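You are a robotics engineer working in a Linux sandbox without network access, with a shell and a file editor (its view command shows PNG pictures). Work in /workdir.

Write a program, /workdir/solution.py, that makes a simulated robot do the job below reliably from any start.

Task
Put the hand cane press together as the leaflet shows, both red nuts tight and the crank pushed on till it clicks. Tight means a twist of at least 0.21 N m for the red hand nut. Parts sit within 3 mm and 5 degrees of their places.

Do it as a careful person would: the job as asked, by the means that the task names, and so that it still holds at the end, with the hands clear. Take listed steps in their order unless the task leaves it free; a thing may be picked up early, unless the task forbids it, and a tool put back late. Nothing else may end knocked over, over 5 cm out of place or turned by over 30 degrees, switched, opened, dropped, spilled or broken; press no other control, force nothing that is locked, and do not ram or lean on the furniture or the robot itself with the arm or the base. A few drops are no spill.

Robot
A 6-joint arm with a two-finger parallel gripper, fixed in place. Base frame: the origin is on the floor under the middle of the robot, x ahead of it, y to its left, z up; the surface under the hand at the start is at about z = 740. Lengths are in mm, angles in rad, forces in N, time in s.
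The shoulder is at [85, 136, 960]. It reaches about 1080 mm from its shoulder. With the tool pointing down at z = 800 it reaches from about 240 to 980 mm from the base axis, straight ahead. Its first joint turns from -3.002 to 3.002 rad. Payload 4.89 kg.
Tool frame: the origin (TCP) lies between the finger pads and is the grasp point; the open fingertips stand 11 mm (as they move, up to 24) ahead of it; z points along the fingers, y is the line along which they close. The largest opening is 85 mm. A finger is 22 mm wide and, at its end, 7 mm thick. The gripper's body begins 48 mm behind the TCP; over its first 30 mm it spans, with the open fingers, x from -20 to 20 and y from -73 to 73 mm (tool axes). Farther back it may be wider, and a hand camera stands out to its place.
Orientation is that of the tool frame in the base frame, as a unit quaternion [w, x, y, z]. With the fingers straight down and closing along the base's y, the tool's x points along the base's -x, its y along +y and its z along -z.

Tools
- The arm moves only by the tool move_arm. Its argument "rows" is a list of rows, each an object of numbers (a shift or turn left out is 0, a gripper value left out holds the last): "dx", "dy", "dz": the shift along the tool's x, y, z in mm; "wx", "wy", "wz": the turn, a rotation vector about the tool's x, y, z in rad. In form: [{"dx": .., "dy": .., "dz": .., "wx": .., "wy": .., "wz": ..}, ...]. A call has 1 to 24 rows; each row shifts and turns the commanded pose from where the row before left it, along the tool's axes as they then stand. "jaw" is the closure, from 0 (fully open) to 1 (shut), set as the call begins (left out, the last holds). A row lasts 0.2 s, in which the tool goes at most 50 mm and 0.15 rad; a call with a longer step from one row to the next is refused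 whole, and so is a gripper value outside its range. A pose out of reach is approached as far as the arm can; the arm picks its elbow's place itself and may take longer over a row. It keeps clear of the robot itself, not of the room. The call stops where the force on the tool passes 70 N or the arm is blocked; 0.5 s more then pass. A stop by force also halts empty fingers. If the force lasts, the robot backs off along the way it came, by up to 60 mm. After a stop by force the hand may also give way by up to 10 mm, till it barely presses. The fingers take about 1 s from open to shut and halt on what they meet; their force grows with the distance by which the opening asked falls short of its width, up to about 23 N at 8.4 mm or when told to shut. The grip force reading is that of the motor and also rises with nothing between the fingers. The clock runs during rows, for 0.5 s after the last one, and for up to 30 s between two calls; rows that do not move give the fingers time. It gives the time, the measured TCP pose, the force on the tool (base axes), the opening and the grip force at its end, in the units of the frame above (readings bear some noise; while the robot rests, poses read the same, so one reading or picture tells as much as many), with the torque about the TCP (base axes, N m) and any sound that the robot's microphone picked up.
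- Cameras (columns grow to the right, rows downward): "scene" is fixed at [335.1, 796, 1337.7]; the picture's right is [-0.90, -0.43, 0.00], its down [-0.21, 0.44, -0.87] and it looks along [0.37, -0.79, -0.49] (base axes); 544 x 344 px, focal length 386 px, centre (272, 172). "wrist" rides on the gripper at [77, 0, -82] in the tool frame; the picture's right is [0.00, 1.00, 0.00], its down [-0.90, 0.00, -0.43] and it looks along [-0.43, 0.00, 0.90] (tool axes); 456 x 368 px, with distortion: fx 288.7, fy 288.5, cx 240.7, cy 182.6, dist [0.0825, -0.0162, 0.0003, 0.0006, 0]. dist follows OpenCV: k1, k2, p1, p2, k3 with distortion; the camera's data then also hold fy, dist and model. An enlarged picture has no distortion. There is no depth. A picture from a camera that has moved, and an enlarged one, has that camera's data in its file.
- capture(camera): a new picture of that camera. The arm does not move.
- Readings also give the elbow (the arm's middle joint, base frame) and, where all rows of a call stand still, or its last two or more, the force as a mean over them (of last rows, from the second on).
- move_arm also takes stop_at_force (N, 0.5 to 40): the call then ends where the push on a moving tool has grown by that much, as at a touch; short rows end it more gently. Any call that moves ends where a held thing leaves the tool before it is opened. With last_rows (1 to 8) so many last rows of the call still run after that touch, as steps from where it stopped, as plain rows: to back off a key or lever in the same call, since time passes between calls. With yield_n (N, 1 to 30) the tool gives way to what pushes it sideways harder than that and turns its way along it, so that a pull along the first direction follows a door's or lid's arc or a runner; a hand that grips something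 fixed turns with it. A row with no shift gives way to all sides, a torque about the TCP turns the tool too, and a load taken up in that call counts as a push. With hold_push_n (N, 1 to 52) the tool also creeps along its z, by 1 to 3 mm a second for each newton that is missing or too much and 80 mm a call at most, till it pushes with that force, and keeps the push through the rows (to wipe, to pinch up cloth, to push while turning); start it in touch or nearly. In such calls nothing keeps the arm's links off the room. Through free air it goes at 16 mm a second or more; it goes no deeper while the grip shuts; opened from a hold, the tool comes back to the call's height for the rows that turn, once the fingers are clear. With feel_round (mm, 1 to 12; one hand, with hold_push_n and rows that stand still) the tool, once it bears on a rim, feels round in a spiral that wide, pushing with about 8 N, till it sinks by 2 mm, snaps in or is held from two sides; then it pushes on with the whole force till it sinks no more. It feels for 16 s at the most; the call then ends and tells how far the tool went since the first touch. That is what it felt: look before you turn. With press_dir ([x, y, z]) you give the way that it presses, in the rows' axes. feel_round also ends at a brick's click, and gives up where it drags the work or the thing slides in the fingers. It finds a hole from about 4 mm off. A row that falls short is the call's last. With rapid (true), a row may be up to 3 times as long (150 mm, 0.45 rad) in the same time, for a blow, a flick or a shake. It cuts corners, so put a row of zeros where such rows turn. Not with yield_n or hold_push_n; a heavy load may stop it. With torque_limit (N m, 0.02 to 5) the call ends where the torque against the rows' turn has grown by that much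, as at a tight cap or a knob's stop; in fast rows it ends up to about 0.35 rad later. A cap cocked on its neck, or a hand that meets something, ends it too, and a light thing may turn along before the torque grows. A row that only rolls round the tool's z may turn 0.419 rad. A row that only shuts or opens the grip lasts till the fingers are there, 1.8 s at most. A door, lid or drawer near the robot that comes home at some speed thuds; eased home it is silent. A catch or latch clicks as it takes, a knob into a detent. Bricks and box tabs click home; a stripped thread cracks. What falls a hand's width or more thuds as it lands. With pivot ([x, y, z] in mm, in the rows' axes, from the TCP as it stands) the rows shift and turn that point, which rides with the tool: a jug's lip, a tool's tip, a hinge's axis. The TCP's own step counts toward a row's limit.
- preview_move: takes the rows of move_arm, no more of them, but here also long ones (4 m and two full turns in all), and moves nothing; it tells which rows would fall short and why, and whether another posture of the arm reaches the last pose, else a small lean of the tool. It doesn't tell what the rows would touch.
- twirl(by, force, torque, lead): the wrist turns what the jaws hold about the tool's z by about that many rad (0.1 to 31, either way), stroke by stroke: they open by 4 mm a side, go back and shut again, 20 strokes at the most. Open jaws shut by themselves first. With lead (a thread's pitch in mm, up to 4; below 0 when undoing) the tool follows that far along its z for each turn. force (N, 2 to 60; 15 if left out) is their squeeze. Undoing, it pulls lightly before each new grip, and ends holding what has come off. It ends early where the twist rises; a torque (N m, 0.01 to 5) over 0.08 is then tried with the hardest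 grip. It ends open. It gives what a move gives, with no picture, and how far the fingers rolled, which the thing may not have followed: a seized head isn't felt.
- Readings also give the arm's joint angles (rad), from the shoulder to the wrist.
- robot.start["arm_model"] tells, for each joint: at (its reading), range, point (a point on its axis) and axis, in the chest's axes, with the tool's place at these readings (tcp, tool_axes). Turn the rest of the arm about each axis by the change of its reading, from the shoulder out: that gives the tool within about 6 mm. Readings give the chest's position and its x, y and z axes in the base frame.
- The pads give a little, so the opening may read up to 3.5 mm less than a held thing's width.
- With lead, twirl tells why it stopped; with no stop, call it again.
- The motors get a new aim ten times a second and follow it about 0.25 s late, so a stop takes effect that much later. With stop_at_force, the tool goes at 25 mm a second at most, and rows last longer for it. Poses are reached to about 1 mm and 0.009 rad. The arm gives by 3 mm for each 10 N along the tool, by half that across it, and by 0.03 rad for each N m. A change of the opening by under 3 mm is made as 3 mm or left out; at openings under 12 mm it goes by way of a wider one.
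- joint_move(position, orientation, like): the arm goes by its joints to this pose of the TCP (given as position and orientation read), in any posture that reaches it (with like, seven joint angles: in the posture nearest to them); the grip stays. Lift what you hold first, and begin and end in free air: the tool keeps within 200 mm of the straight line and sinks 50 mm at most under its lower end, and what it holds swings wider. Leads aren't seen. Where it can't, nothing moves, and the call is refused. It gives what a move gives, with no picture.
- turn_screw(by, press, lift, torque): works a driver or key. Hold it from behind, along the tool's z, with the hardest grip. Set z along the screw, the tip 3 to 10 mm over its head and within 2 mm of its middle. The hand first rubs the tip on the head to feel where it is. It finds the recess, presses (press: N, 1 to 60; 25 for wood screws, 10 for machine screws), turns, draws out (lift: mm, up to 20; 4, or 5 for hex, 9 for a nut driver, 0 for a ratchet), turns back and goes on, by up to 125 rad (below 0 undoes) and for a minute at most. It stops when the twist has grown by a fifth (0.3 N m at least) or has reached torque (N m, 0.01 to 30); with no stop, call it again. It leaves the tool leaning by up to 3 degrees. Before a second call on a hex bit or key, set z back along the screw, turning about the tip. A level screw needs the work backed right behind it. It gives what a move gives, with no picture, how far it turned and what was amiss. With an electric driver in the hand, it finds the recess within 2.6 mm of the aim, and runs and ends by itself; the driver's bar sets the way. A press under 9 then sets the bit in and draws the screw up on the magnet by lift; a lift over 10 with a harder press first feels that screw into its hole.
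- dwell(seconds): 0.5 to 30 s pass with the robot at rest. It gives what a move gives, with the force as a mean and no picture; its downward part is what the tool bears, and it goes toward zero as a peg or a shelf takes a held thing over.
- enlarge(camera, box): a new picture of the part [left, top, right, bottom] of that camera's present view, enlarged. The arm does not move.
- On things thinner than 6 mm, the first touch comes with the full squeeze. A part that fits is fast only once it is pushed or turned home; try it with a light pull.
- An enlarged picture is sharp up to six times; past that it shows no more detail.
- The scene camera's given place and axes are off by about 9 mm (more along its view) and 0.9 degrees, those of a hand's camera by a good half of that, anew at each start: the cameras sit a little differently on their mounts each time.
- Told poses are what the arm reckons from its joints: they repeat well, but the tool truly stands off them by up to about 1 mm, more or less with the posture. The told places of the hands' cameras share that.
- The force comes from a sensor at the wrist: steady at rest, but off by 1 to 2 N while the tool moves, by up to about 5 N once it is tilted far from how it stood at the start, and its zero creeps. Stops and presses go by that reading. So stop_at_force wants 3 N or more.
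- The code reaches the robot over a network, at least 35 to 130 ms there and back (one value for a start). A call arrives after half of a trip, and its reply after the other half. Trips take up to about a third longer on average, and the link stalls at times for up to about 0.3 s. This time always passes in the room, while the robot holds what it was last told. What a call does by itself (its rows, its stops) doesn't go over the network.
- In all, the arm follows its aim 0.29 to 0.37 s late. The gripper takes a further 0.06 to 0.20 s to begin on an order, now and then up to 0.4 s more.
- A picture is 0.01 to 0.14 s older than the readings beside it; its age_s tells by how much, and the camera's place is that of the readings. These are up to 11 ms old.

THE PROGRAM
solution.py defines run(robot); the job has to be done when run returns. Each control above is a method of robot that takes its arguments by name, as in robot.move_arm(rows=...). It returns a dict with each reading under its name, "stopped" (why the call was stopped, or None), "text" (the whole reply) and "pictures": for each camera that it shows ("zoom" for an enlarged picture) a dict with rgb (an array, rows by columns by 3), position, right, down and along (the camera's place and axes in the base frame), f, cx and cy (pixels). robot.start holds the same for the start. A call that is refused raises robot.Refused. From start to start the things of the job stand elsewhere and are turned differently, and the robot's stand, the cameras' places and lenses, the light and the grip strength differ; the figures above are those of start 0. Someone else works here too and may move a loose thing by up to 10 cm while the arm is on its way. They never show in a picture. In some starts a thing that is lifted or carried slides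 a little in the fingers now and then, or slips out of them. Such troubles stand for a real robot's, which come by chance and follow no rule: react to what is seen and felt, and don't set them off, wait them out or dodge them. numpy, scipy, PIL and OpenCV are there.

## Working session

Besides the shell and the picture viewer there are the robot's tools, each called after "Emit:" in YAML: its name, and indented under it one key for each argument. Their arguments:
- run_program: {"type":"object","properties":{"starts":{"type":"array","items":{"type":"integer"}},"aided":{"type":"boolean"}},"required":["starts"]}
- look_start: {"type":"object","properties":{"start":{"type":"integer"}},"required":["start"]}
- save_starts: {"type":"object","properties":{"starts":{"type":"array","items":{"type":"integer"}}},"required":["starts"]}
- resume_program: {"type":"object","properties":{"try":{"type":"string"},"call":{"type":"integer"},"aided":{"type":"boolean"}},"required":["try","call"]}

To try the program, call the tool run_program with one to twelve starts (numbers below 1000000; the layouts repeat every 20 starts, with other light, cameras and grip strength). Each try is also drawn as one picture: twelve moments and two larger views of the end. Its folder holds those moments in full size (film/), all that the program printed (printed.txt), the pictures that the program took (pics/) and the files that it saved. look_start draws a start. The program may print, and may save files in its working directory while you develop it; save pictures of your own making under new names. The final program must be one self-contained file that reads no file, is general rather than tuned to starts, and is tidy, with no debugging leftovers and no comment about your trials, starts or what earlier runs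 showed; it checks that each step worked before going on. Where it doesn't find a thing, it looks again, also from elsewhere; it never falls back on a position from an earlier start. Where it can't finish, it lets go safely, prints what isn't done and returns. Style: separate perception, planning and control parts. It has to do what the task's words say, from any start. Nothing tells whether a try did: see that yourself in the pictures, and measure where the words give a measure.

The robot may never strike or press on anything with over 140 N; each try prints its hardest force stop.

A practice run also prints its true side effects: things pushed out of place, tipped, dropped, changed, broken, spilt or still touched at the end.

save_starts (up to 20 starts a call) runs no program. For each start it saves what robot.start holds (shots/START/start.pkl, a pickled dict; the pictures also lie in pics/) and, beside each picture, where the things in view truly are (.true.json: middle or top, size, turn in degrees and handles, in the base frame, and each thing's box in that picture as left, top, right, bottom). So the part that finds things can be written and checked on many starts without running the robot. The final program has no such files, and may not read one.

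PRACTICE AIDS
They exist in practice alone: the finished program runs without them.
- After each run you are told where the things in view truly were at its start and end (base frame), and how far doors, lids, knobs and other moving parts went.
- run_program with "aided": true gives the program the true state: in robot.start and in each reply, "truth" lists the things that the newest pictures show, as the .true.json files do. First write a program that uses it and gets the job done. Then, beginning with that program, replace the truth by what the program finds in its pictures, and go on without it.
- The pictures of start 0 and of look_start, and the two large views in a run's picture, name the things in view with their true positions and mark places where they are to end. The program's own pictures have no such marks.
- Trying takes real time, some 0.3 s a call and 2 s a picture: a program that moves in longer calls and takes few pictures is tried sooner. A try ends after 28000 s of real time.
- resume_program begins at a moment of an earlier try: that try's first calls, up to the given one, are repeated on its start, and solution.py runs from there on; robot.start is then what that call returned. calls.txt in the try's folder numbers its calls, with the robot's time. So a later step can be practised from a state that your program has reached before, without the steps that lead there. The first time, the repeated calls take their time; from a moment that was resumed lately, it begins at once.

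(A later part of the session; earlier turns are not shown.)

```bash
cd /workdir && cat src/60_scout.py
```

```text
# ======================================================================================
# FINDING THINGS.  What is known about the table, and where to look to know more.
# ======================================================================================

TALLEST = 290.0                 # nothing on the table is taken to be higher, till it has been looked over
WORK_AREA = (380.0, 560.0)      # how far from the press parts are looked for, in its x and y
FRAME_PATCH = 29000.0           # mm^2 of green, as the fixed camera sees the frame


def log(*words):
    pass


def square(centre, half):
    return np.array([(centre[0] + a * half, centre[1] + b * half, centre[2]) for a in SIDES for b in SIDES])


def surroundings(body, margin):
    corners = carry(body.pose, body.shape.corners)
    return np.vstack([corners + margin * way for way in (X, -X, Y, -Y)])


def within_reach(place):
    """Whether a place lies ahead of the robot, and near enough to be worked at."""
    return place[0] > 250 and np.linalg.norm(place - SHOULDER) < 1100


class Bench:
    """What is known about the table."""

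    def __init__(self):
        self.frame = None
        self.fixtures = []      # the leaflet, the cradle and the stand
        self.loose = []
        self.fitted = []
        self.spots = []         # where a part may be put down
        self.shunned = []       # poses that the hand has failed to get to in the present step
        self.wood = WOOD
        self.floor = TABLE_Z + TALLEST

    def bodies(self, but=None):
        return [body for body in (self.frame, *self.fixtures, *self.fitted, *self.loose) if body and body is not but]

    def screens(self, but=None):
        return [body for body in self.bodies(but) if isinstance(body, Part)]

    def room(self, but=None):
        return Room(self.bodies(but), self.floor, tuple(self.shunned))

    def has_room_for(self, part):
        return self.lacking(part.kind) or any(part.support > other.support for other in self.loose_of(part.kind))

    def add(self, part):
        """Notes a loose part; of too many of a kind, the least likely is dropped."""
        self.loose.append(part)
        if part.kind.seat and part.upright and abs(part.pose[2, 3] - TABLE_Z - part.kind.rests[0][2, 3]) < 3:
            self.fixtures.append(Body(part.kind.seat, part.pose))
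        if self.lacking(part.kind) < 0:
            self.loose.remove(min(self.loose_of(part.kind), key=lambda other: other.support))

    def loose_of(self, kind):
        return [part for part in self.loose if part.kind is kind]

    def lacking(self, kind):
        return sum(step.kind is kind for step in STEPS) - sum(part.kind is kind for part in self.loose + self.fitted)

    def missing(self):
        return [kind for kind in KINDS if self.lacking(kind)]

    def accounts_for(self, patch):
        """Whether a patch of colour is on something known, or too far off to matter."""
        point, eye = patch.place(0), patch.picture.camera[:3, 3]
        if (np.abs(carry(inverse(self.frame.pose), point)[:2]) > WORK_AREA).any():
            return True
        rays = np.vstack([point, square(point, 7)])
        return any(body.hides(rays, eye).any() for body in (*self.screens(), *patch.picture.screens))


class Pilot:
    """Takes the hand about the table, clear of all that is known."""

    def __init__(self, robot):
        self.arm = Arm(robot)
        self.eyes = Eyes(robot, self.arm)
        self.bench = Bench()

    def way_to(self, tool, load=None):
        return next(filter(self.arm.reaches, self.bench.room().routes(self.arm.tool, tool, self.arm.opening, load)), None)

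    def travel(self, tool, load=None):
        corners = self.way_to(tool, load)
        if corners is None:
            self.bench.shunned.append(tool)
            raise Trouble("there is no safe way for the hand")
        self.arm.go(*corners)

    def rise(self, by):
        self.arm.go(raised(self.arm.tool, self.arm.tool[2, 3] + by), pace=15)

    def look(self, points, distance, side=None, slant=0.0):
        """Brings the hand's camera to where it sees the points and takes their picture."""
        target, room = (points.min(0) + points.max(0)) / 2, self.bench.room()
        for screens, further in itertools.product((self.bench.screens(), ()), (0, 50, 100, 200)):
            for tool in viewpoints(room, self.eyes.mount.seat, self.arm.tool, target, distance + further,
                                   side, slant, screens):
                if corners := self.way_to(tool):
                    self.arm.go(*corners)
                    self.arm.set_opening(FULL_OPENING)
                    return self.eyes.close_up(points)
        raise Trouble("the camera can't be brought to look there")

    def views(self, shots):
        """The pictures of those shots, given as the arguments of `look`, that can be taken."""
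        for shot in shots:
            with suppress(Trouble):
                yield self.look(*shot)


class Scout:
    """Finds the press, the leaflet and the parts, and keeps track of them."""

    def __init__(self, pilot):
        self.pilot, self.bench = pilot, pilot.bench

    def survey(self):
        bench, mount = self.bench, self.pilot.eyes.mount
        frame, first = self.find_frame()
        views = [first, *self.look_round(frame, 380, ((1.7, 0.3), (0.5, 0.45), (-0.5, 0.45), (-1.7, 0.3)))]
        frame = calibrate(frame, views, mount)
        bench.frame = max((frame.at(frame.pose @ twin) for twin in FRAME.twins),
                          key=lambda frame: feature_support(RAILS, frame, views))
        pictures = list(self.scan())
        bench.wood = wood_colour(pictures)
        bench.fixtures.append(Part(LEAFLET_MARGIN, self.find_leaflet(pictures).pose, LEAFLET))
        bench.floor = TABLE_Z + LOOSE_HEIGHT
        views += self.look_round(frame, 240, ((-2.1, 0.0), (-1.0, 0.1), (0.0, 0.0), (1.0, 0.1), (2.1, 0.0)))
        bench.frame = calibrate(bench.frame, views, mount)
        log("frame", bench.frame.pose[:3, 3], np.degrees(bearing_of(bench.frame.pose[:3, 0])), bench.frame.support,
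            six_of(mount.error) * (1, 1, 1, 1e3, 1e3, 1e3))
        self.find_parts(pictures, KINDS)
        self.hunt()
        bench.spots = free_spots(bench.frame.pose, [bench.frame, *bench.loose])
        bench.floor = TABLE_Z

    def find_frame(self):
        """Looks where the fixed camera shows green of the frame's size on wood, and failing that all over."""
        greens = sorted((patch for patch in patches(self.pilot.eyes.scene(), "green") if patch.area > 5000),
                        key=lambda patch: abs(np.log(patch.area / FRAME_PATCH)) - patch.on_wood)
        places = [place for place in (patch.place(50) for patch in greens) if within_reach(place)]
        places += [carry(spin(Z, angle), (700, 0, TABLE_Z)) for angle in (0, 0.45, -0.45)]
        for picture in self.pilot.views((square(place, 200), 450) for place in places):
            for patch in patches(picture, "green")[:2]:
                if patch.area > 5000 and within_reach(place := patch.place(50)):
                    for closer in self.pilot.views([(square(place, 140), 400)]):
                        frame = seek(FRAME, SAME, place, [closer], 60)
                        if frame.support > 0.45:
                            return frame, closer
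        raise Trouble("the press's frame is nowhere to be seen")

    def look_round(self, frame, distance, views):
        back = bearing_of(SHOULDER - frame.middle)
        return list(self.pilot.views((surroundings(frame, 15), distance, back + side, slant) for side, slant in views))

    def scan(self, side=None):
        """Pictures of the whole work area."""
        cells = [(-140, y) for y in (-405, -135, 135, 405)] + [(140, y) for y in (405, 135, -135, -405)]
        return self.pilot.views((square(carry(self.bench.frame.pose, (x, y, 20)), 150), 480, side) for x, y in cells)

    def find_leaflet(self, pictures):
        """Looks where the pictures show a large pale sheet, and failing that all round the press."""
        bench = self.bench
        sheets = sorted((patch for picture in pictures for patch in patches(picture, "pale", bench.wood)
                         if patch.area > 17000 and not bench.accounts_for(patch)), key=lambda patch: -patch.area)[:3]
        places = [patch.place(60) for patch in sheets]
        places += [carry(bench.frame.pose @ spin(Z, angle), (330, 0, 60)) for angle in (0, 0.8, -0.8, np.pi)]
        for place in places:
            views = list(dict.fromkeys(patch.picture for patch in sheets))
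            sides = None, bearing_of(bench.frame.middle - place)
            for picture in self.pilot.views((square(place, 300), 600, side) for side in sides):
                views.append(picture)
                leaflet = seek(LEAFLET, SAME, place, views, 230, [bench.frame])
                log("leaflet", leaflet.middle, leaflet.support)
                if leaflet.support > 0.5:
                    return leaflet
        raise Trouble("the leaflet, which the arm has to keep clear of, is nowhere to be seen")

    def find_parts(self, pictures, kinds):
        """Takes a closer look at each patch of colour that may be a part of these kinds."""
        bench = self.bench
        leads = [patch for picture in pictures for colour in dict.fromkeys(kind.colour for kind in kinds)
                 for patch in patches(picture, colour, bench.wood, bench.loose)
                 if patch.on_wood > 0.25 and kinds_for(patch, kinds)]
        tried = []
        for patch in sorted(leads, key=lambda patch: (patch.on_wood < 0.55, -patch.area)):
            place = patch.place(30)
            if ((patch.on_wood >= 0.55 or kinds_for(patch, bench.missing())) and not bench.accounts_for(patch)
                    and all(np.linalg.norm(place - old) > 15 for old in tried)):
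                tried.append(place)
                part = self.examine(patch, kinds_for(patch, kinds))
                log("lead", patch.colour, round(patch.area), place, part and part.kind.name, part and part.pose[2])
                if part:
                    bench.add(part)

    def examine(self, patch, kinds):
        """The part that a patch belongs to, if any; once the work has begun it may lie in any way."""
        bench, place = self.bench, patch.place(30)
        outline = square(place, 30 + max(kind.shape.radius for kind in kinds))
        shots = [(outline, 350)]
        if bench.spots and any(kind.falls for kind in kinds):
            shots += [(outline, 250, bearing_of(SHOULDER - place) + side, 0.25) for side in (1.3, -1.3)]
        pictures = list(self.pilot.views(shots))
        fits = recognise(patch, kinds, pictures, bench.wood, bench.screens()) if pictures else []
        return next(filter(bench.has_room_for, fits), None)

    def hunt(self, near=None):
        """Looks for the parts that are missing: near a place, round the press, and then everywhere."""
        bench = self.bench
        back = bearing_of(SHOULDER - bench.frame.middle)
        ring = [carry(bench.frame.pose @ spin(Z, angle), (150, 0, 20)) for angle in np.arange(6) * np.pi / 3]
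        shots = [(square((*near[:2], TABLE_Z), 170), 450, side)
                 for side in (None, back + 2, back - 2) if near is not None]
        shots += [(square(place, 110), 380, bearing_of(place - bench.frame.middle)) for place in ring]
        pictures = itertools.chain(self.pilot.views(shots), self.scan(back + 2), self.scan(back - 2))
        while bench.missing() and (picture := next(pictures, None)):
            log("hunt", [kind.name for kind in bench.missing()])
            self.find_parts([picture], bench.missing())

    def find_in_press(self, place, highest):
        """A lost part that has fallen into its place, or has caught on the way there; or None."""
        screens, side = self.bench.screens(), open_side(place, self.bench.frame.pose)
        outline = surroundings(place.at(shift(z=highest / 2) @ place.pose), 20 + highest / 2)
        pictures = list(self.pilot.views([(outline, 300), *((outline, 280, side + by, 0.4) for by in (0.7, -0.7))]))
        fits = [search(place.at(shift(z=up) @ place.pose), pictures, 12, 0.12, screens, PROPPED)
                for up in np.arange(0, highest, 6) if pictures]
        log("in press", [fit.support for fit in fits])
        return max((fit for fit in fits if fit.support > 0.45), key=lambda fit: fit.support, default=None)

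    def check_on(self, place):
        """Whether the parts round a place lie where they were last seen; one that doesn't is looked for."""
        bench = self.bench
        picture = self.pilot.look(square(place, 125), 380)
        for part in [part for part in bench.loose if picture.shows(part) > 0.8]:
            screens = bench.screens(but=part)
            if share_unhidden(part, picture, screens) > 0.6:
                seen = align(part, [picture], screens)
                if seen.support < 0.33:
                    log("gone", part.kind.name, seen.support)
                    bench.loose.remove(part)
                    self.hunt(part.middle)
                    return False
                part.pose = seen.pose
        return True
```

```bash
cd /workdir && cat src/30_perception.py
```

```text
# ======================================================================================
# PERCEPTION.  Colours say where to search; the models' edges say what is there, and where.
# ======================================================================================

ON_TABLE = (5.0, 5.0, 0.3, 0.002, 0.002, 0.1)     # spreads of a pose: three shifts, three turns
PROPPED = (6.0, 6.0, 6.0, 0.15, 0.15, 0.15)
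WOOD = np.array([0.23, -0.25])                    # the chroma of bare wood in white light
MOUNT_SPREAD = (6.0, 6.0, 6.0, 0.01, 0.01, 0.01)


def camera_of(data):
    axes = np.stack([data["right"], data["down"], data["along"]], 1)
    return pose(data["position"], Rotation.from_matrix(axes).as_matrix())


@dataclass
class Mount:
    """How a camera is told to sit on the tool, and what is wrong with that."""
    seat: np.ndarray
    error: np.ndarray = field(default_factory=SAME.copy)


class Picture:
    def __init__(self, data, mount=None, opening=None):
        self.rgb = np.asarray(data["rgb"], np.float32)
        self.size = np.array(self.rgb.shape[1::-1])
        self.focal, self.centre = data["f"], np.array([data["cx"], data["cy"]]) - 0.5
        self.told = camera_of(data)
        self.mount = mount or Mount(SAME)
        self.tool = self.told @ inverse(self.mount.seat)
        self.screens = [hand_at(self.tool, opening)] if mount else []
        self._flows = {}

    @property
    def camera(self):
        return self.told @ self.mount.error

    @cached_property
    def soft(self):
        return cv2.GaussianBlur(np.sqrt(self.rgb * 255), (0, 0), 0.8)

    @cached_property
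    def slopes(self):
        return [cv2.Sobel(self.soft, cv2.CV_32F, *order, scale=1 / 8) for order in ((1, 0), (0, 1))]

    @cached_property
    def grain(self):
        """The slope of brightness that mere noise has in this picture."""
        return max(0.7, float(np.percentile(np.linalg.norm(np.dstack(self.slopes), axis=2), 35)))

    @cached_property
    def chroma(self):
        """log(red / green) and log(blue / green), which light and shade leave alone."""
        logs = np.log(cv2.GaussianBlur(self.rgb, (0, 0), 1.0) + 8)
        return logs[..., [0, 2]] - logs[..., [1]]

    def flow(self, blur):
        """The edges' normals with their angles doubled: of length 1 at a clear edge, 0 at none."""
        blur = max(1, round(blur))
        if blur not in self._flows:
            u, v = self.slopes
            tensor = np.dstack([(u * u - v * v).sum(2), (2 * u * v).sum(2), (u * u + v * v).sum(2)])
            tensor = cv2.GaussianBlur(tensor, (0, 0), blur)
            self._flows[blur] = tensor[..., :2] / (tensor[..., 2:] + (2.5 * self.grain) ** 2 + 25 / blur)
        return self._flows[blur]

    def project(self, points):
        local = carry(inverse(self.camera), points)
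        return local[..., :2] / np.maximum(local[..., 2:], 1.0) * self.focal + self.centre

    def pixels_per_mm(self, point):
        return self.focal / max(carry(inverse(self.camera), point)[2], 1.0)

    def contains(self, pixels, margin=4.0):
        return ((pixels > margin) & (pixels < self.size - 1 - margin)).all(-1)

    def shows(self, body):
        return self.contains(self.project(carry(body.pose, body.shape.corners))).mean()

    def distances_from(self, body):
        """For each pixel, how many mm it lies outside the body's outline."""
        outside = np.ones(self.rgb.shape[:2], np.uint8)
        for _, _, corners in body.shape.solids:
            pixels = self.project(carry(body.pose, corners)).round().astype(np.int32)
            cv2.fillConvexPoly(outside, cv2.convexHull(pixels), 0)
        return cv2.distanceTransform(outside, cv2.DIST_L2, 3) / self.pixels_per_mm(body.middle)

    def on_level(self, pixel, height):
        """Where the ray through a pixel meets a level plane; None if it doesn't."""
        ray = self.camera[:3, :3] @ np.r_[(pixel - self.centre) / self.focal, 1]
        return self.camera[:3, 3] + ray * (height - self.camera[2, 3]) / ray[2] if ray[2] < -0.1 else None

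    def edges(self, body, spacing, screens=()):
        """The body's edge points that aren't hidden, their pixels and the edges' normals there."""
        eye = self.camera[:3, 3]
        points, directions = body.shape.edges_from(carry(inverse(body.pose), eye), spacing)
        points = carry(body.pose, points)
        pixels = self.project(points)
        along = self.project(points + directions @ body.pose[:3, :3].T) - pixels
        keep = np.linalg.norm(along, axis=1) > 0.3 * self.pixels_per_mm(body.middle)
        for screen in (*self.screens, *screens):
            keep[keep] = ~screen.hides(points[keep], eye)
        return points[keep], pixels[keep], unit(along[keep]) @ np.array([[0.0, 1.0], [-1.0, 0.0]])

    def nearest_edges(self, pixels, normals, reach):
        """How far along each normal the picture has an edge, and how clear that is (0 to 1)."""
        ticks = np.arange(-int(2.5 * reach) - 3, int(2.5 * reach) + 4.0)
        line = pixels[:, None] + ticks[:, None] * normals[:, None]
        sideways = normals[:, None, ::-1] * (1, -1)
        strips = [cv2.remap(self.soft, (line + k * sideways).astype(np.float32), None, cv2.INTER_LINEAR,
                            borderMode=cv2.BORDER_REPLICATE) for k in range(-2, 3)]
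        profile = sum(strips) / 5
        slope = np.linalg.norm(profile[:, 2:] - profile[:, :-2], axis=2) / 2
        askew = np.linalg.norm(strips[4] + strips[3] - strips[1] - strips[0], axis=2)[:, 2:-2] / 6
        before, peak, after = slope[:, :-2], slope[:, 1:-1], slope[:, 2:]
        real = (peak >= before) & (peak > after) & (peak > 1.5 * self.grain) & (askew < 0.4 * peak)
        offsets = ticks[2:-2] + np.where(real, (before - after) / np.minimum(before - 2 * peak + after, -1e-6) / 2, 0)
        clarity = np.where(real, peak / (peak + 7), 0)
        chosen = np.arange(len(pixels)), np.argmax(clarity * np.exp(-0.5 * (offsets / (1.5 * reach)) ** 2), 1)
        return offsets[chosen], clarity[chosen]


@dataclass
class Matches:
    """Edge points of a model that are paired with edges in a picture."""
    points: np.ndarray
    across: np.ndarray      # the way in space in which a point crosses its edge in the picture
    misses: np.ndarray      # how far off that way the picture's edge lies, in mm
    clarity: np.ndarray
    reach: np.ndarray       # the miss that is still to be expected, in mm

    @staticmethod
    def join(parts):
        return Matches(*map(np.concatenate, zip(*(vars(part).values() for part in parts))))

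    def effect(self, axes):
        """How a small motion, given in `axes`, carries each point across its edge."""
        return np.hstack([self.across @ axes[:3, :3],
                          np.cross(self.points - axes[:3, 3], self.across) @ axes[:3, :3]])

    def borne_out(self):
        return (self.clarity > 0) & (np.abs(self.misses) < self.reach)


def spacing_for(shape):
    return max(1.0, round(shape.radius / 30))


def match(body, picture, screens, reach=0.0):
    points, pixels, normals = picture.edges(body, spacing_for(body.shape), screens)
    inside = picture.contains(pixels)
    points, pixels, normals = points[inside], pixels[inside], normals[inside]
    zoom = picture.pixels_per_mm(body.middle)
    reach = max(1.1, max(reach, 0.35) * zoom)
    offsets, clarity = picture.nearest_edges(pixels, normals, reach) if len(points) else np.zeros((2, 0))
    mm = carry(inverse(picture.camera), points)[:, 2] / picture.focal
    across = np.c_[normals, -np.sum(normals * (pixels - picture.centre), 1) / picture.focal]
    return Matches(points, across @ picture.camera[:3, :3].T, offsets * mm, clarity, reach * mm)


def solve(effect, matches, spread, so_far=0.0):
    """The change of some unknowns that best explains the misses, outliers aside."""
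    prior = 1 / np.square(spread)
    change = np.zeros(len(prior))
    for _ in range(6):
        left = (matches.misses - effect @ change) / (0.7 * matches.reach)
        weighted = effect.T * matches.clarity / (matches.reach * (1 + left ** 2)) ** 2
        change = np.linalg.solve(weighted @ effect + np.diag(prior), weighted @ matches.misses - prior * so_far)
    return change


def support_of(body, pictures, screens=()):
    """The share of the body's edges in view that the pictures bear out."""
    borne = np.concatenate([match(body, picture, screens).borne_out() for picture in pictures])
    return float(borne.sum() / (len(borne) + 5))


def share_unhidden(body, picture, screens):
    return len(match(body, picture, screens).points) / (len(match(body, picture, ()).points) + 1)


def merit_of(body, pictures, screens=()):
    """How much clear edge the pictures have where the body has; it ranks poses of the same body."""
    matches = Matches.join([match(body, picture, screens) for picture in pictures])
    return float(matches.clarity @ matches.borne_out())


def align(part, pictures, screens=(), spread=ON_TABLE, axes=None, reach=3.0, start=None):
    """The part, moved by what `spread` allows in `axes` till its edges lie on the pictures'."""
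    axes = pose(part.middle) if axes is None else axes
    moved = start or part
    motion = six_of(about(inverse(axes), moved.pose @ inverse(part.pose)))
    for share in (1.0, 0.6, 0.35, 0.2, 0.0, 0.0):
        matches = Matches.join([match(moved, picture, screens, reach * share) for picture in pictures])
        motion += solve(matches.effect(axes @ shift(*motion[:3])), matches, spread, motion)
        moved = part.at(about(axes, nudge(motion)) @ part.pose)
    moved.support = support_of(moved, pictures, screens)
    return moved


def search(part, pictures, reach, sweep, screens=(), spread=ON_TABLE, axes=None):
    """The best fit of a part that may be shifted across the z of `axes` and turned about it."""
    axes = pose(part.middle) if axes is None else axes
    step = max(1.2, part.shape.radius / 25)
    ticks = np.linspace(-reach, reach, 2 * int(np.ceil(reach / step)) + 1)
    angles = np.linspace(-sweep, sweep, 2 * int(np.ceil(sweep * part.shape.radius / step / 1.5)) + 1)
    shifts = np.stack(np.meshgrid(ticks, ticks, indexing="ij"), -1).reshape(-1, 2)
    scores = np.zeros((len(angles), len(shifts)))
    for picture in pictures:
        flow = picture.flow(0.5 * step * picture.pixels_per_mm(part.middle))
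        to_pixels = np.array([[picture.focal, 0, 0], [0, picture.focal, 0], [*picture.centre, 1]])
        moves = (shifts @ axes[:3, :2].T @ picture.camera[:3, :3] @ to_pixels).T.astype(np.float32)
        for row, angle in zip(scores, angles):
            turned = part.at(about(axes, spin(Z, angle)) @ part.pose)
            points, _, normals = picture.edges(turned, 3 * spacing_for(part.shape))
            if len(points):
                local = (carry(inverse(picture.camera), points) @ to_pixels).T.astype(np.float32)
                u, v, depth = (np.add.outer(move, start) for move, start in zip(moves, local))
                depth = np.maximum(depth, 1)
                doubled = np.c_[normals[:, 0] ** 2 - normals[:, 1] ** 2, 2 * normals.prod(1)].astype(np.float32)
                row += cv2.remap(flow, u / depth, v / depth, cv2.INTER_NEAREST).reshape(len(row), -1) @ doubled.ravel()
    scores = scores.reshape(len(angles), len(ticks), len(ticks))
    peaks = np.argwhere((scores == maximum_filter(scores, 3)) & (scores >= min(0.8 * scores.max(), scores.max())))
    fits = []
    for angle, u, v in sorted(peaks, key=lambda peak: -scores[tuple(peak)])[:3]:
        moved = shift(ticks[u], ticks[v])
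        start = part.at(about(axes, moved @ spin(Z, angles[angle])) @ part.pose)
        fits.append(align(start, pictures, screens, spread, axes @ moved, step))
    return max(fits, key=lambda fit: merit_of(fit, pictures, screens))


def locate(part, pictures, screens, spread, axes, reach, sweep=0.0):
    """Where a part is that may have shifted or, less likely, turned; a bolder guess has to fit clearly better."""
    best = align(part, pictures, screens, spread, axes, 2.0)
    for angle in sorted({0.0, sweep}):
        wide = np.maximum(spread, (2.0, 3.0, 0, 0, 0, angle / 3))
        fit = align(part, pictures, screens, wide, axes, 1.0, search(part, pictures, reach, angle, screens, wide, axes))
        if merit_of(fit, pictures, screens) > (1.2 if angle else 1.08) * merit_of(best, pictures, screens):
            best = fit
    return best


def calibrate(frame, pictures, mount):
    """Corrects the camera's mount from views of the frame; gives the frame's place."""
    for reach in (16.0, 2.0):
        matches, effects = [], []
        for picture in pictures:
            seen = search(frame, [picture], reach, 0.03, spread=(4.0, 4.0, 4.0, 0.01, 0.01, 0.03))
            found = match(seen, picture, ())
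            assumed = carry(frame.pose @ inverse(seen.pose), found.points)
            found.clarity = found.clarity * found.borne_out()
            found.misses = found.misses + np.sum((found.points - assumed) * found.across, 1)
            found.reach = np.full(len(assumed), reach / 2)
            matches.append(found)
            effects.append(np.hstack([found.effect(frame.pose), -found.effect(picture.camera)]))
        change = solve(np.vstack(effects), Matches.join(matches), (20, 20, 0.3, 0.001, 0.001, 0.1, *MOUNT_SPREAD))
        frame = frame.at(frame.pose @ nudge(change[:6]))
        mount.error = mount.error @ nudge(change[6:])
    frame.support = support_of(frame, pictures)
    return frame


def feature_support(feature, part, pictures):
    """How well the pictures show a feature where it would be on the part."""
    return support_of(Body(feature, part.pose), pictures, [part])


def colour_mask(picture, colour, wood):
    redder, bluer = np.moveaxis(picture.chroma - wood, 2, 0)
    return {"green": (redder < -0.38) & (bluer < 0.2),
            "red": (redder > -0.02) & (redder + 2 * bluer > 0.42),
            "bronze": (bluer < -0.4) & (redder < 0.6),
            "pale": (redder < -0.13) & (redder > -0.38) & (bluer > 0.13),
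            "wood": (abs(redder + 0.7 * bluer) < 0.12) & (abs(bluer) < 0.3)}[colour]


@dataclass
class Patch:
    """A patch of one colour in a picture."""
    picture: Picture
    colour: str
    pixel: np.ndarray
    area: float         # in mm^2, were it on the table
    on_wood: float      # the share of wood round it

    def place(self, height):
        return self.picture.on_level(self.pixel, TABLE_Z + height)


def patches(picture, colour, wood=WOOD, known=()):
    """The patches of a colour beside the known bodies, the largest first."""
    mask = cv2.morphologyEx(colour_mask(picture, colour, wood).astype(np.uint8), cv2.MORPH_CLOSE, np.ones((5, 5)))
    for body in filter(picture.shows, known):
        mask[picture.distances_from(body) < 3] = 0
    _, labels, stats, centres = cv2.connectedComponentsWithStats(mask)
    timber, found = colour_mask(picture, "wood", wood), []
    for label in np.flatnonzero(stats[:, cv2.CC_STAT_AREA] >= 15):
        point = picture.on_level(centres[label], TABLE_Z)
        if label and point is not None:
            ring = (cv2.dilate((labels == label).astype(np.uint8), np.ones((25, 25))) > 0) & (labels != label)
            area = stats[label, cv2.CC_STAT_AREA] / picture.pixels_per_mm(point) ** 2
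            found.append(Patch(picture, colour, centres[label], area, timber[ring].sum() / (ring.sum() + 1)))
    return sorted(found, key=lambda patch: -patch.area)


def seek(kind, rest, point, pictures, reach, screens=()):
    """The best fit of a kind that rests on the table somewhere near a point."""
    middle = carry(rest, kind.shape.middle)
    part = part_at(kind, shift(point[0] - middle[0], point[1] - middle[1], TABLE_Z) @ rest)
    folds = kind.folds if abs(rest[2, 2]) > 0.9 else 1
    return search(part, pictures, reach, np.pi / folds if folds else 0.0, screens)


def seek_at(patch, kind, rest, pictures, screens):
    point = patch.place(0.8 * carry(rest, kind.shape.corners)[:, 2].max())
    return seek(kind, rest, point, pictures, 12 + 0.6 * kind.shape.radius, screens)


def wood_colour(pictures):
    return np.median(np.vstack([picture.chroma[::4, ::4].reshape(-1, 2) for picture in pictures]), 0)


def free_round(part, picture, wood):
    """How far the part stands free: wood just outside its outline counts in full, other colours than its own half."""
    away = picture.distances_from(part)
    ring = (away > 3) & (away < 9)
    timber, own = (colour_mask(picture, colour, wood)[ring] for colour in ("wood", part.kind.colour))
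    return (timber.sum() + (~own).sum()) / (2 * ring.sum() + 1)


def likeness(part, pictures, wood, screens):
    """How far a fit on the table is to be believed; only the crank's stub tells the rollers apart."""
    if part.kind in (LONG_ROLLER, SHORT_ROLLER):
        if (feature_support(CRANK_STUB, part, pictures) > 0.3) != (part.kind is LONG_ROLLER):
            return 0.0
    return part.support * free_round(part, pictures[0], wood) * pictures[0].shows(part)


def kinds_for(patch, kinds):
    return [kind for kind in kinds if kind.colour == patch.colour and kind.patch[0] < patch.area < kind.patch[1]]


def seek_propped(patch, ways, pictures, screens):
    """The best fit of a part that lies on top of something or leans on it; the first picture is from above."""
    raised_ways = [(kind, shift(z=share * carry(rest, kind.shape.middle)[2]) @ rest)
                   for kind, rest in ways for share in (0.0, 0.6)]
    part = max((seek_at(patch, *way, pictures[:1], screens) for way in raised_ways), key=lambda fit: fit.support)
    if part.support < 0.3:
        return part
    ray = pictures[0].camera[:3, 3] - part.middle
    leans = [(0, 0, 0), *(0.25 * side * axis for axis in part.pose[:3, :3].T for side in SIDES if abs(axis[2]) < 0.5)]
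    starts = [part.at(about(pose(part.middle), pose(ray * up / ray[2], turn(lean))) @ part.pose)
              for up in np.linspace(-0.4, 1.0, 5) * min(30, part.middle[2] - TABLE_Z) for lean in leans]
    fits = [align(start, pictures, screens, PROPPED, reach=5.0) for start in starts]
    best = max(fits, key=lambda fit: merit_of(fit, pictures, screens) * (1 - 0.3 * gap(fit.pose, part.pose)[1]))
    return align(best, pictures, screens, PROPPED)


def recognise(patch, kinds, pictures, wood, screens):
    """The parts that a patch of colour may belong to, by pictures from close by; the likeliest first.

    Given more than one picture, the parts are also tried in the ways in which they may have fallen.
    """
    ways = [(kind, rest) for kind in kinds for rest in kind.rests + (kind.fallen if pictures[1:] else ())]
    fits = [align(seek_at(patch, *way, pictures, screens), [*pictures, patch.picture], screens,
                  (5.0, 5.0, 1.0, *ON_TABLE[3:]), reach=2.0) for way in ways]
    if pictures[1:] and max(fit.support for fit in fits) < 0.55:
        fits += [fit for fit in [seek_propped(patch, ways, pictures, screens)] if fit.support > 0.45]
    for fit in fits:
        fit.support = likeness(fit, pictures, wood, screens)
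    log("fits", [(fit.kind.name.split()[-1][:4], fit.support) for fit in fits])
    return sorted((fit for fit in fits if fit.support > 0.33), key=lambda fit: -fit.support)
```

```bash
cd /workdir && cat src/40_planning.py
```

```text
# ======================================================================================
# PLANNING.  Reach, clearance, routes, viewpoints and grasps.
# ======================================================================================

DOWN = np.diag([-1.0, 1.0, -1.0])
SHOULDER = np.array([60.0, 0.0, 960.0])
UPPER_ARM, FOREARM, SIDE_OFFSET, WRIST_OFFSET, HAND_LENGTH = 425.0, 392.0, 134.0, 100.0, 242.0
LINK_RADIUS = 54.0
ROLL_LIMIT = 2.95
FOLDED = 170.0          # the forearm's end can't come nearer to the shoulder
LOOSE_HEIGHT = 95.0     # the hand travels above whatever may have been put down unseen
SIGHT_LINE = unit([0.0, -0.27, 1.0])    # in the camera's axes: the middle of what the fingers leave free


class Posture:
    """How the arm stands, elbow up, with its tool at a pose."""

    def __init__(self, tool):
        along = tool[:3, 2]
        wrist = tool[:3, 3] - HAND_LENGTH * along
        out = wrist - SHOULDER
        self.heading = bearing_of(out) - np.arcsin(min(1.0, SIDE_OFFSET / np.hypot(*out[:2])))
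        self.ahead = np.array([np.cos(self.heading), np.sin(self.heading), 0.0])
        left = np.cross(Z, self.ahead)
        link = unit(np.cross(along, left))
        self.roll = np.arctan2(along @ np.cross(tool[:3, 0], link), -link @ tool[:3, 0])
        knuckle = wrist - WRIST_OFFSET * link
        span = knuckle - SIDE_OFFSET * left - SHOULDER
        self.stretch = length = float(np.linalg.norm(span))
        rise = np.arctan2(span[2], span @ self.ahead) + np.arccos(np.clip(
            (UPPER_ARM ** 2 + length ** 2 - FOREARM ** 2) / (2 * UPPER_ARM * length), -1, 1))
        elbow = SHOULDER + UPPER_ARM * (np.cos(rise) * self.ahead + np.sin(rise) * Z)
        self.upper_arm = np.vstack([np.linspace(SHOULDER, elbow, 24) + SIDE_OFFSET * left,
                                    np.linspace(elbow, elbow + SIDE_OFFSET * left, 5)])
        self.links = np.vstack([np.linspace(elbow, SHOULDER + span, 9), knuckle, wrist])
        self.slack = min(UPPER_ARM + FOREARM - 6 - length, span @ self.ahead - FOLDED,
                         100 * (ROLL_LIMIT - abs(self.roll)), 100 * (0.9 - abs(along @ left)))


def reachable(tool, slack=0.0):
    return Posture(tool).slack >= slack


def tool_down(position, yaw, lean=(0, 0, 0)):
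    return pose(position, turn(lean) @ turn(yaw * Z) @ DOWN)


def lean_and_yaw(tool):
    lean = swing(-Z, tool[:3, 2])
    return lean, bearing_of(-turn(-lean) @ tool[:3, 0])


class Leg:
    """A straight move on which the hand turns the way that its wrist allows."""

    def __init__(self, start, end):
        (lean, yaw), (last_lean, last_yaw) = lean_and_yaw(start), lean_and_yaw(end)
        first, last = Posture(start), Posture(end)
        by_joints = wrap(last.heading - first.heading) - (last.roll - first.roll)
        self.start = np.r_[start[:3, 3], yaw, lean]
        self.change = np.r_[end[:3, 3] - start[:3, 3], by_joints + wrap(last_yaw - yaw - by_joints), last_lean - lean]
        self.length = max(np.linalg.norm(self.change[:3]),
                          300 * (abs(self.change[3]) + np.linalg.norm(self.change[4:])))

    def at(self, share):
        now = self.start + share * self.change
        return tool_down(now[:3], now[3], now[4:])

    def samples(self, spacing):
        return [self.at(share) for share in np.linspace(0, 1, 2 + int(self.length / spacing))]


@dataclass
class Room:
    """What the arm has to keep clear of."""
    bodies: list
    floor: float = TABLE_Z
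    shunned: tuple = ()     # poses that the hand has failed to get to

    def clearance(self, tool, opening, load=None, enough=30.0):
        """The least gap round the arm, its hand and the load, which is placed in the tool's axes."""
        moving = [hand_at(tool, opening), *([Body(load.shape, tool @ load.pose)] if load else [])]
        posture = Posture(tool)
        links = np.vstack([posture.upper_arm, posture.links])
        least = min(enough, posture.links[:, 2].min() - LINK_RADIUS - self.floor,
                    *(one.lowest() - self.floor for one in moving))
        for body in self.bodies:
            least = min(least, -body.depth(links).max() - LINK_RADIUS,
                        *(one.clearance(body, enough) for one in moving))
        return least

    def allows(self, tools, opening, load=None, margin=1.0):
        return (all(map(reachable, tools))
                and not any(np.less(gap(tool, other), (10, 0.15)).all() for tool in tools for other in self.shunned)
                and all(self.clearance(tool, opening, load, margin + 1) >= margin for tool in tools))

    def passes(self, leg, opening, load, margin, ends):
        """Whether a leg keeps a margin, which dwindles towards the ends of the whole way."""
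        tools = leg.samples(20)[1:]
        return all(reachable(tool, -4) for tool in tools) and all(
            self.clearance(tool, opening, load, margin + 1) >= min(margin, *(0.2 * gap(tool, end)[0] - 1 for end in ends))
            for tool in tools)

    def routes(self, start, end, opening, load=None):
        """The corners of safe ways between two poses, the plainest first."""
        yield from self.ways_over(start, end, opening, load)
        if load:
            first, last = (self.in_the_open(tool, opening, load) for tool in (start, end))
            yield from ([first, *corners, end] for corners in self.ways_over(first, last, opening, load))

    def in_the_open(self, tool, opening, load):
        """The nearest pose beside this one from which the way up is free."""
        tightest = min(3.0, self.clearance(tool, opening, load)) - 2
        for distance, angle in ((0, 0), *itertools.product((25, 50, 80), np.arange(8) * np.pi / 4)):
            aside = pose(distance * turn(angle * Z) @ X) @ tool
            if (self.passes(Leg(aside, raised(aside, aside[2, 3] + 180)), opening, load, 8 if distance else tightest, [tool])
                    and self.passes(Leg(tool, aside), opening, load, tightest, [tool])):
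                return aside
        return tool

    def ways_over(self, start, end, opening, load):
        """The corners of safe ways that go up, across and down, the lowest first."""
        aloft = Room(self.bodies, max(self.floor, TABLE_Z + LOOSE_HEIGHT))
        tightest = min(3.0, *(self.clearance(tool, opening, load) for tool in (start, end))) - 2
        top = max(start[2, 3], end[2, 3])
        for height in (TABLE_Z, *np.arange(top, max(top + 100, TABLE_Z + 500), 45)):
            first, last = (raised(tool, height) if tool[2, 3] < height else tool for tool in (start, end))
            if (aloft.passes(Leg(first, last), opening, load, 25, (start, end))
                    and all(self.passes(Leg(*ends), opening, load, tightest, ends) for ends in ((start, first), (last, end)))):
                yield [corner for corner in (first, last) if corner is not start and corner is not end] + [end]


def raised(tool, height):
    """The pose lifted to a height, and drawn in towards the shoulder as far as that needs."""
    lifted = shift(z=height - tool[2, 3]) @ tool
    for _ in range(30):
        posture = Posture(lifted)
        if posture.stretch < UPPER_ARM + FOREARM - 10:
            break
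        lifted = pose(-8 * posture.ahead) @ lifted
    return lifted


def effort(start, end):
    return Leg(start, end).length


def viewpoints(room, seat, now, target, distance, side=None, slant=0.0, screens=()):
    """Tool poses from which the hand's camera has a target in plain view, the best first.

    `side` is the bearing of the camera from the target; `slant` leans the hand further that way.
    """
    outward = np.cross(unit((target - SHOULDER) * (1, 1, 0)), Z)
    choices = []
    for yaw, stretch in itertools.product(np.arange(12) * np.pi / 6, (0.0, 0.25, 0.5, 0.75)):
        backward = np.array([np.sin(yaw), -np.cos(yaw), 0.0])
        tool = tool_down((0, 0, 0), yaw, stretch * outward + slant * backward)
        camera = tool @ seat
        tool = pose(target - carry(camera, distance * SIGHT_LINE)) @ tool
        if reachable(tool, 15):
            off_side = 0.0 if side is None else abs(wrap(yaw + np.pi - side))
            choices.append((effort(now, tool) + 1500 * stretch + 2500 * off_side, tool))
    for _, tool in sorted(choices, key=lambda choice: choice[0]):
        eye = (tool @ seat)[:3, 3]
        blocked = any(body.hides(target[None], eye)[0] and body.depth(target[None])[0] < -5 for body in screens)
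        if not blocked and room.clearance(tool, FULL_OPENING) >= 25:
            yield tool


def open_side(part, press):
    """The bearing from which a part in the press shows best: its own side, or else the nearer open one."""
    offset = (part.middle - press[:3, 3]) * (1, 1, 0)
    return bearing_of(offset if np.linalg.norm(offset) > 20 else press[:3, 0] * np.sign(
        (SHOULDER - part.middle) @ press[:3, 0]))


APPROACH = 60.0     # the hand stops this far short of a grasp, to look
LIFT = 35.0
TIP_GAP = 2.0       # what the fingertips keep off the table
RELEASE = 6.0       # how much wider than the part the fingers open to let go
STEEPEST = 1.2      # how far the hand may lean where it puts a part down
TILTS = np.radians([0, *(side * tilt for tilt in (5, 10, 16, 23, 30, 38, 46, 55) for side in SIDES)])


@dataclass
class Grasp:
    hold: Hold
    grip: np.ndarray    # the tool in the part's axes, once it is held
    cost: float

    def tool_at(self, place):
        return place @ spin(Y, self.hold.rock) @ self.grip

    def way_out(self, place):
        return place[:3, :3] @ turn(self.hold.rock * Y) @ place[2, :3]


def backed_off(tool, distance):
    return tool @ shift(z=-distance)


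def grasps_of(part):
    """All ways to take a part as it lies, the plainest first."""
    down = -part.pose[2, :3]
    grasps = []
    holds = part.kind.holds + (() if part.upright else part.kind.spare_holds)
    for hold, tilt, side, twin in itertools.product(holds, TILTS, SIDES, [SAME] if part.kind.folds else part.kind.twins[:6]):
        closing = side * turn(hold.roll * Y) @ twin[:3, hold.closing]
        if abs(closing @ down) < 0.4:
            along = turn(tilt * closing) @ unit(down - closing * (closing @ down))
            tips = hold.centre + along * (hold.depth - min(2.0, 8 * abs(np.sin(tilt))))
            tips -= down * max(0.0, TABLE_Z + TIP_GAP + 11 * abs(np.sin(tilt)) - carry(part.pose, tips)[2])
            grip = pose(tips - along * tip_reach(hold.width), np.stack([np.cross(closing, along), closing, along], 1))
            awkward = 4 * abs(hold.rock) + abs(hold.roll) + 0.005 * np.hypot(*(hold.centre - part.shape.middle)[:2])
            grasps.append(Grasp(hold, grip, abs(tilt) + awkward + 0.3 * (hold.closing != part.kind.holds[0].closing)))
    return sorted(grasps, key=lambda grasp: grasp.cost)


def opening_for(room, part, grasp, margin=1.0):
    """How wide the fingers may come to a grasp; None if the hand can't come, shut and lift there."""
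    tool, width = grasp.tool_at(part.pose), grasp.hold.width
    way_in = [backed_off(tool, distance) for distance in np.linspace(0, APPROACH, 5)]
    lifted = pose(LIFT * grasp.way_out(part.pose)) @ tool
    way_out = [tool, *(raised(lifted, lifted[2, 3] + up) for up in range(0, 151, 30))]
    if all(map(reachable, (*way_in, lifted))) and room.allows(way_out, width, margin=margin):
        way_in += [raised(way_in[-1], way_in[-1][2, 3] + up) for up in range(30, 121, 30)]
        for spare in (22, 14, 8):
            opening = min(FULL_OPENING, width + spare + 2 * abs(grasp.hold.rock) * grasp.hold.centre[2])
            if room.allows(way_in, opening, margin=max(margin, spare / 5)) and Room([part], 0).allows(way_in, opening):
                return opening
    return None


def lift_for(room, part, way):
    """How far a part can be lifted straight from its place."""
    def leeway(distance):
        return min(part.at(pose(way * distance) @ part.pose).clearance(body, 4.0) for body in room.bodies)

    return next((distance for distance in (LIFT, 20.0) if leeway(distance) > leeway(0) - 1), 10.0)


def can_fit(room, step, goal, way, grasp, margin=0.5):
    """Whether the hand can bring a part to its place along `way`, let go and leave."""
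    tools = [pose(way * distance) @ goal @ grasp.grip
             for distance in np.linspace(0, step.clear, 2 + int(step.clear / 20))]
    return all(reachable(tool, 4 * margin) for tool in tools) and room.allows(tools, grasp.hold.width + RELEASE, margin=margin)


def way_of(step, press):
    """The direction in which a part would come off the press."""
    return -press[:3, 1] if step.kind is CRANK else press[:3, 2]


def goals_of(step, press):
    """The poses in which the hand may bring a part home; the crank goes on with its arm level."""
    if step.kind is CRANK:
        return [press @ step.goal @ spin(Y, side * np.pi / 2) for side in (-1, 1)]
    return [press @ step.goal @ twin for twin in step.kind.twins]


def plan_fitting(room, part, step, press):
    """The grasp and the goal by which a part goes from where it lies into the press, or None."""
    way = way_of(step, press)
    grasps = [] if part.kind.falls and not part.upright else grasps_of(part)
    for grasp, margin in sorted(itertools.product(grasps, (4.0, 1.0)), key=lambda pair: pair[0].cost + 0.5 / pair[1]):
        start = grasp.tool_at(part.pose)
        if reachable(start) and opening_for(room, part, grasp, margin):
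            for goal in sorted(goals_of(step, press), key=lambda goal: effort(start, goal @ grasp.grip)):
                if can_fit(room, step, goal, way, grasp):
                    return grasp, goal
    return None


def takes_for(room, part, rest):
    """The plainest grasps that can take a part now and leave it lying in this way."""
    def slant(grasp, place):
        return np.arccos(np.clip(-grasp.tool_at(place)[2, 2], -1, 1))

    grasps = [grasp for grasp in grasps_of(part)
              if slant(grasp, rest) < STEEPEST and abs(grasp.tool_at(rest)[2, 1]) < 0.4]
    grasps.sort(key=lambda grasp: grasp.cost + max(0.0, slant(grasp, rest) - slant(grasp, part.pose)))
    return list(itertools.islice((grasp for grasp in grasps if opening_for(room, part, grasp)), 12))


def moves_of(room, part, rests, spots):
    """The grasps and places by which a part can be put elsewhere on the table."""
    options = [(rest, takes) for rest in rests if (takes := takes_for(room, part, rest))]
    heading = bearing_of(part.pose[:3, 0])
    for spot, yaw, (rest, takes) in itertools.product(spots, np.radians([0, 45, -45, 90, -90, 135, -135, 180]), options):
        staged = part.at(pose(spot) @ spin(Z, heading + yaw) @ shift(*-carry(rest, part.shape.middle)[:2]) @ rest)
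        if all(staged.clearance(body) > 15 for body in room.bodies):
            grasp = next((grasp for grasp in takes if opening_for(room, staged, grasp)), None)
            if grasp:
                yield grasp, staged


def plan_detour(room, part, step, press, spots, moves):
    """The first of so many moves about the table after which the part can be fitted, or None."""
    spots = sorted(spots, key=lambda spot: np.linalg.norm(spot - part.middle))
    if moves == 1:
        for grasp, staged in moves_of(room, part, part.kind.rests, spots):
            onward = plan_fitting(room, staged, step, press)
            if onward and onward[0].cost < 0.45 and reachable(onward[0].tool_at(staged.pose), 12):
                return grasp, staged.pose
        return None
    rests = [rest @ twin for rest in part.kind.fallen for twin in part.kind.twins]
    roomy = sorted(spots, key=lambda spot: abs(np.linalg.norm(spot - SHOULDER) - 650) / 3 - elbow_room(room, spot))
    for grasp, staged in itertools.islice(moves_of(room, part, rests, roomy[:3]), 16):
        if plan_detour(room, staged, step, press, roomy[:12], moves - 1):
            return grasp, staged.pose
    return None


def elbow_room(room, spot):
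    """How far a place on the table is from the nearest thing, told up to a hand's width."""
    return min(100.0, *(-body.depth(spot[None] + 20 * Z)[0] for body in room.bodies))


def plan_swing(room, tool, held, hanging):
    """Tool poses that turn the held crank about its shaft towards hanging, as far as there is room."""
    side = np.sign(rotvec_of(hanging.pose[:3, :3].T @ held.pose[:3, :3])[1])
    tools = (about(hanging.pose, spin(Y, -side * angle)) @ tool for angle in np.arange(0.05, 0.41, 0.05))
    return list(itertools.takewhile(
        lambda tool: room.allows([tool, backed_off(tool, 25), shift(z=30) @ backed_off(tool, 25)],
                                 held.kind.holds[0].width + 10), tools))


def free_spots(press, parts):
    """Places within reach on that stretch of the table over which the parts were laid out."""
    middles = carry(inverse(press), [part.middle for part in parts])[:, :2]
    grid = itertools.product(*(np.arange(low + 20, high - 10, 25.0) for low, high in zip(middles.min(0), middles.max(0))))
    spots = (carry(press, (x, y, 0)) for x, y in grid)
    return [spot for spot in spots if 400 < np.hypot(*(spot - SHOULDER)[:2]) < 940]
```

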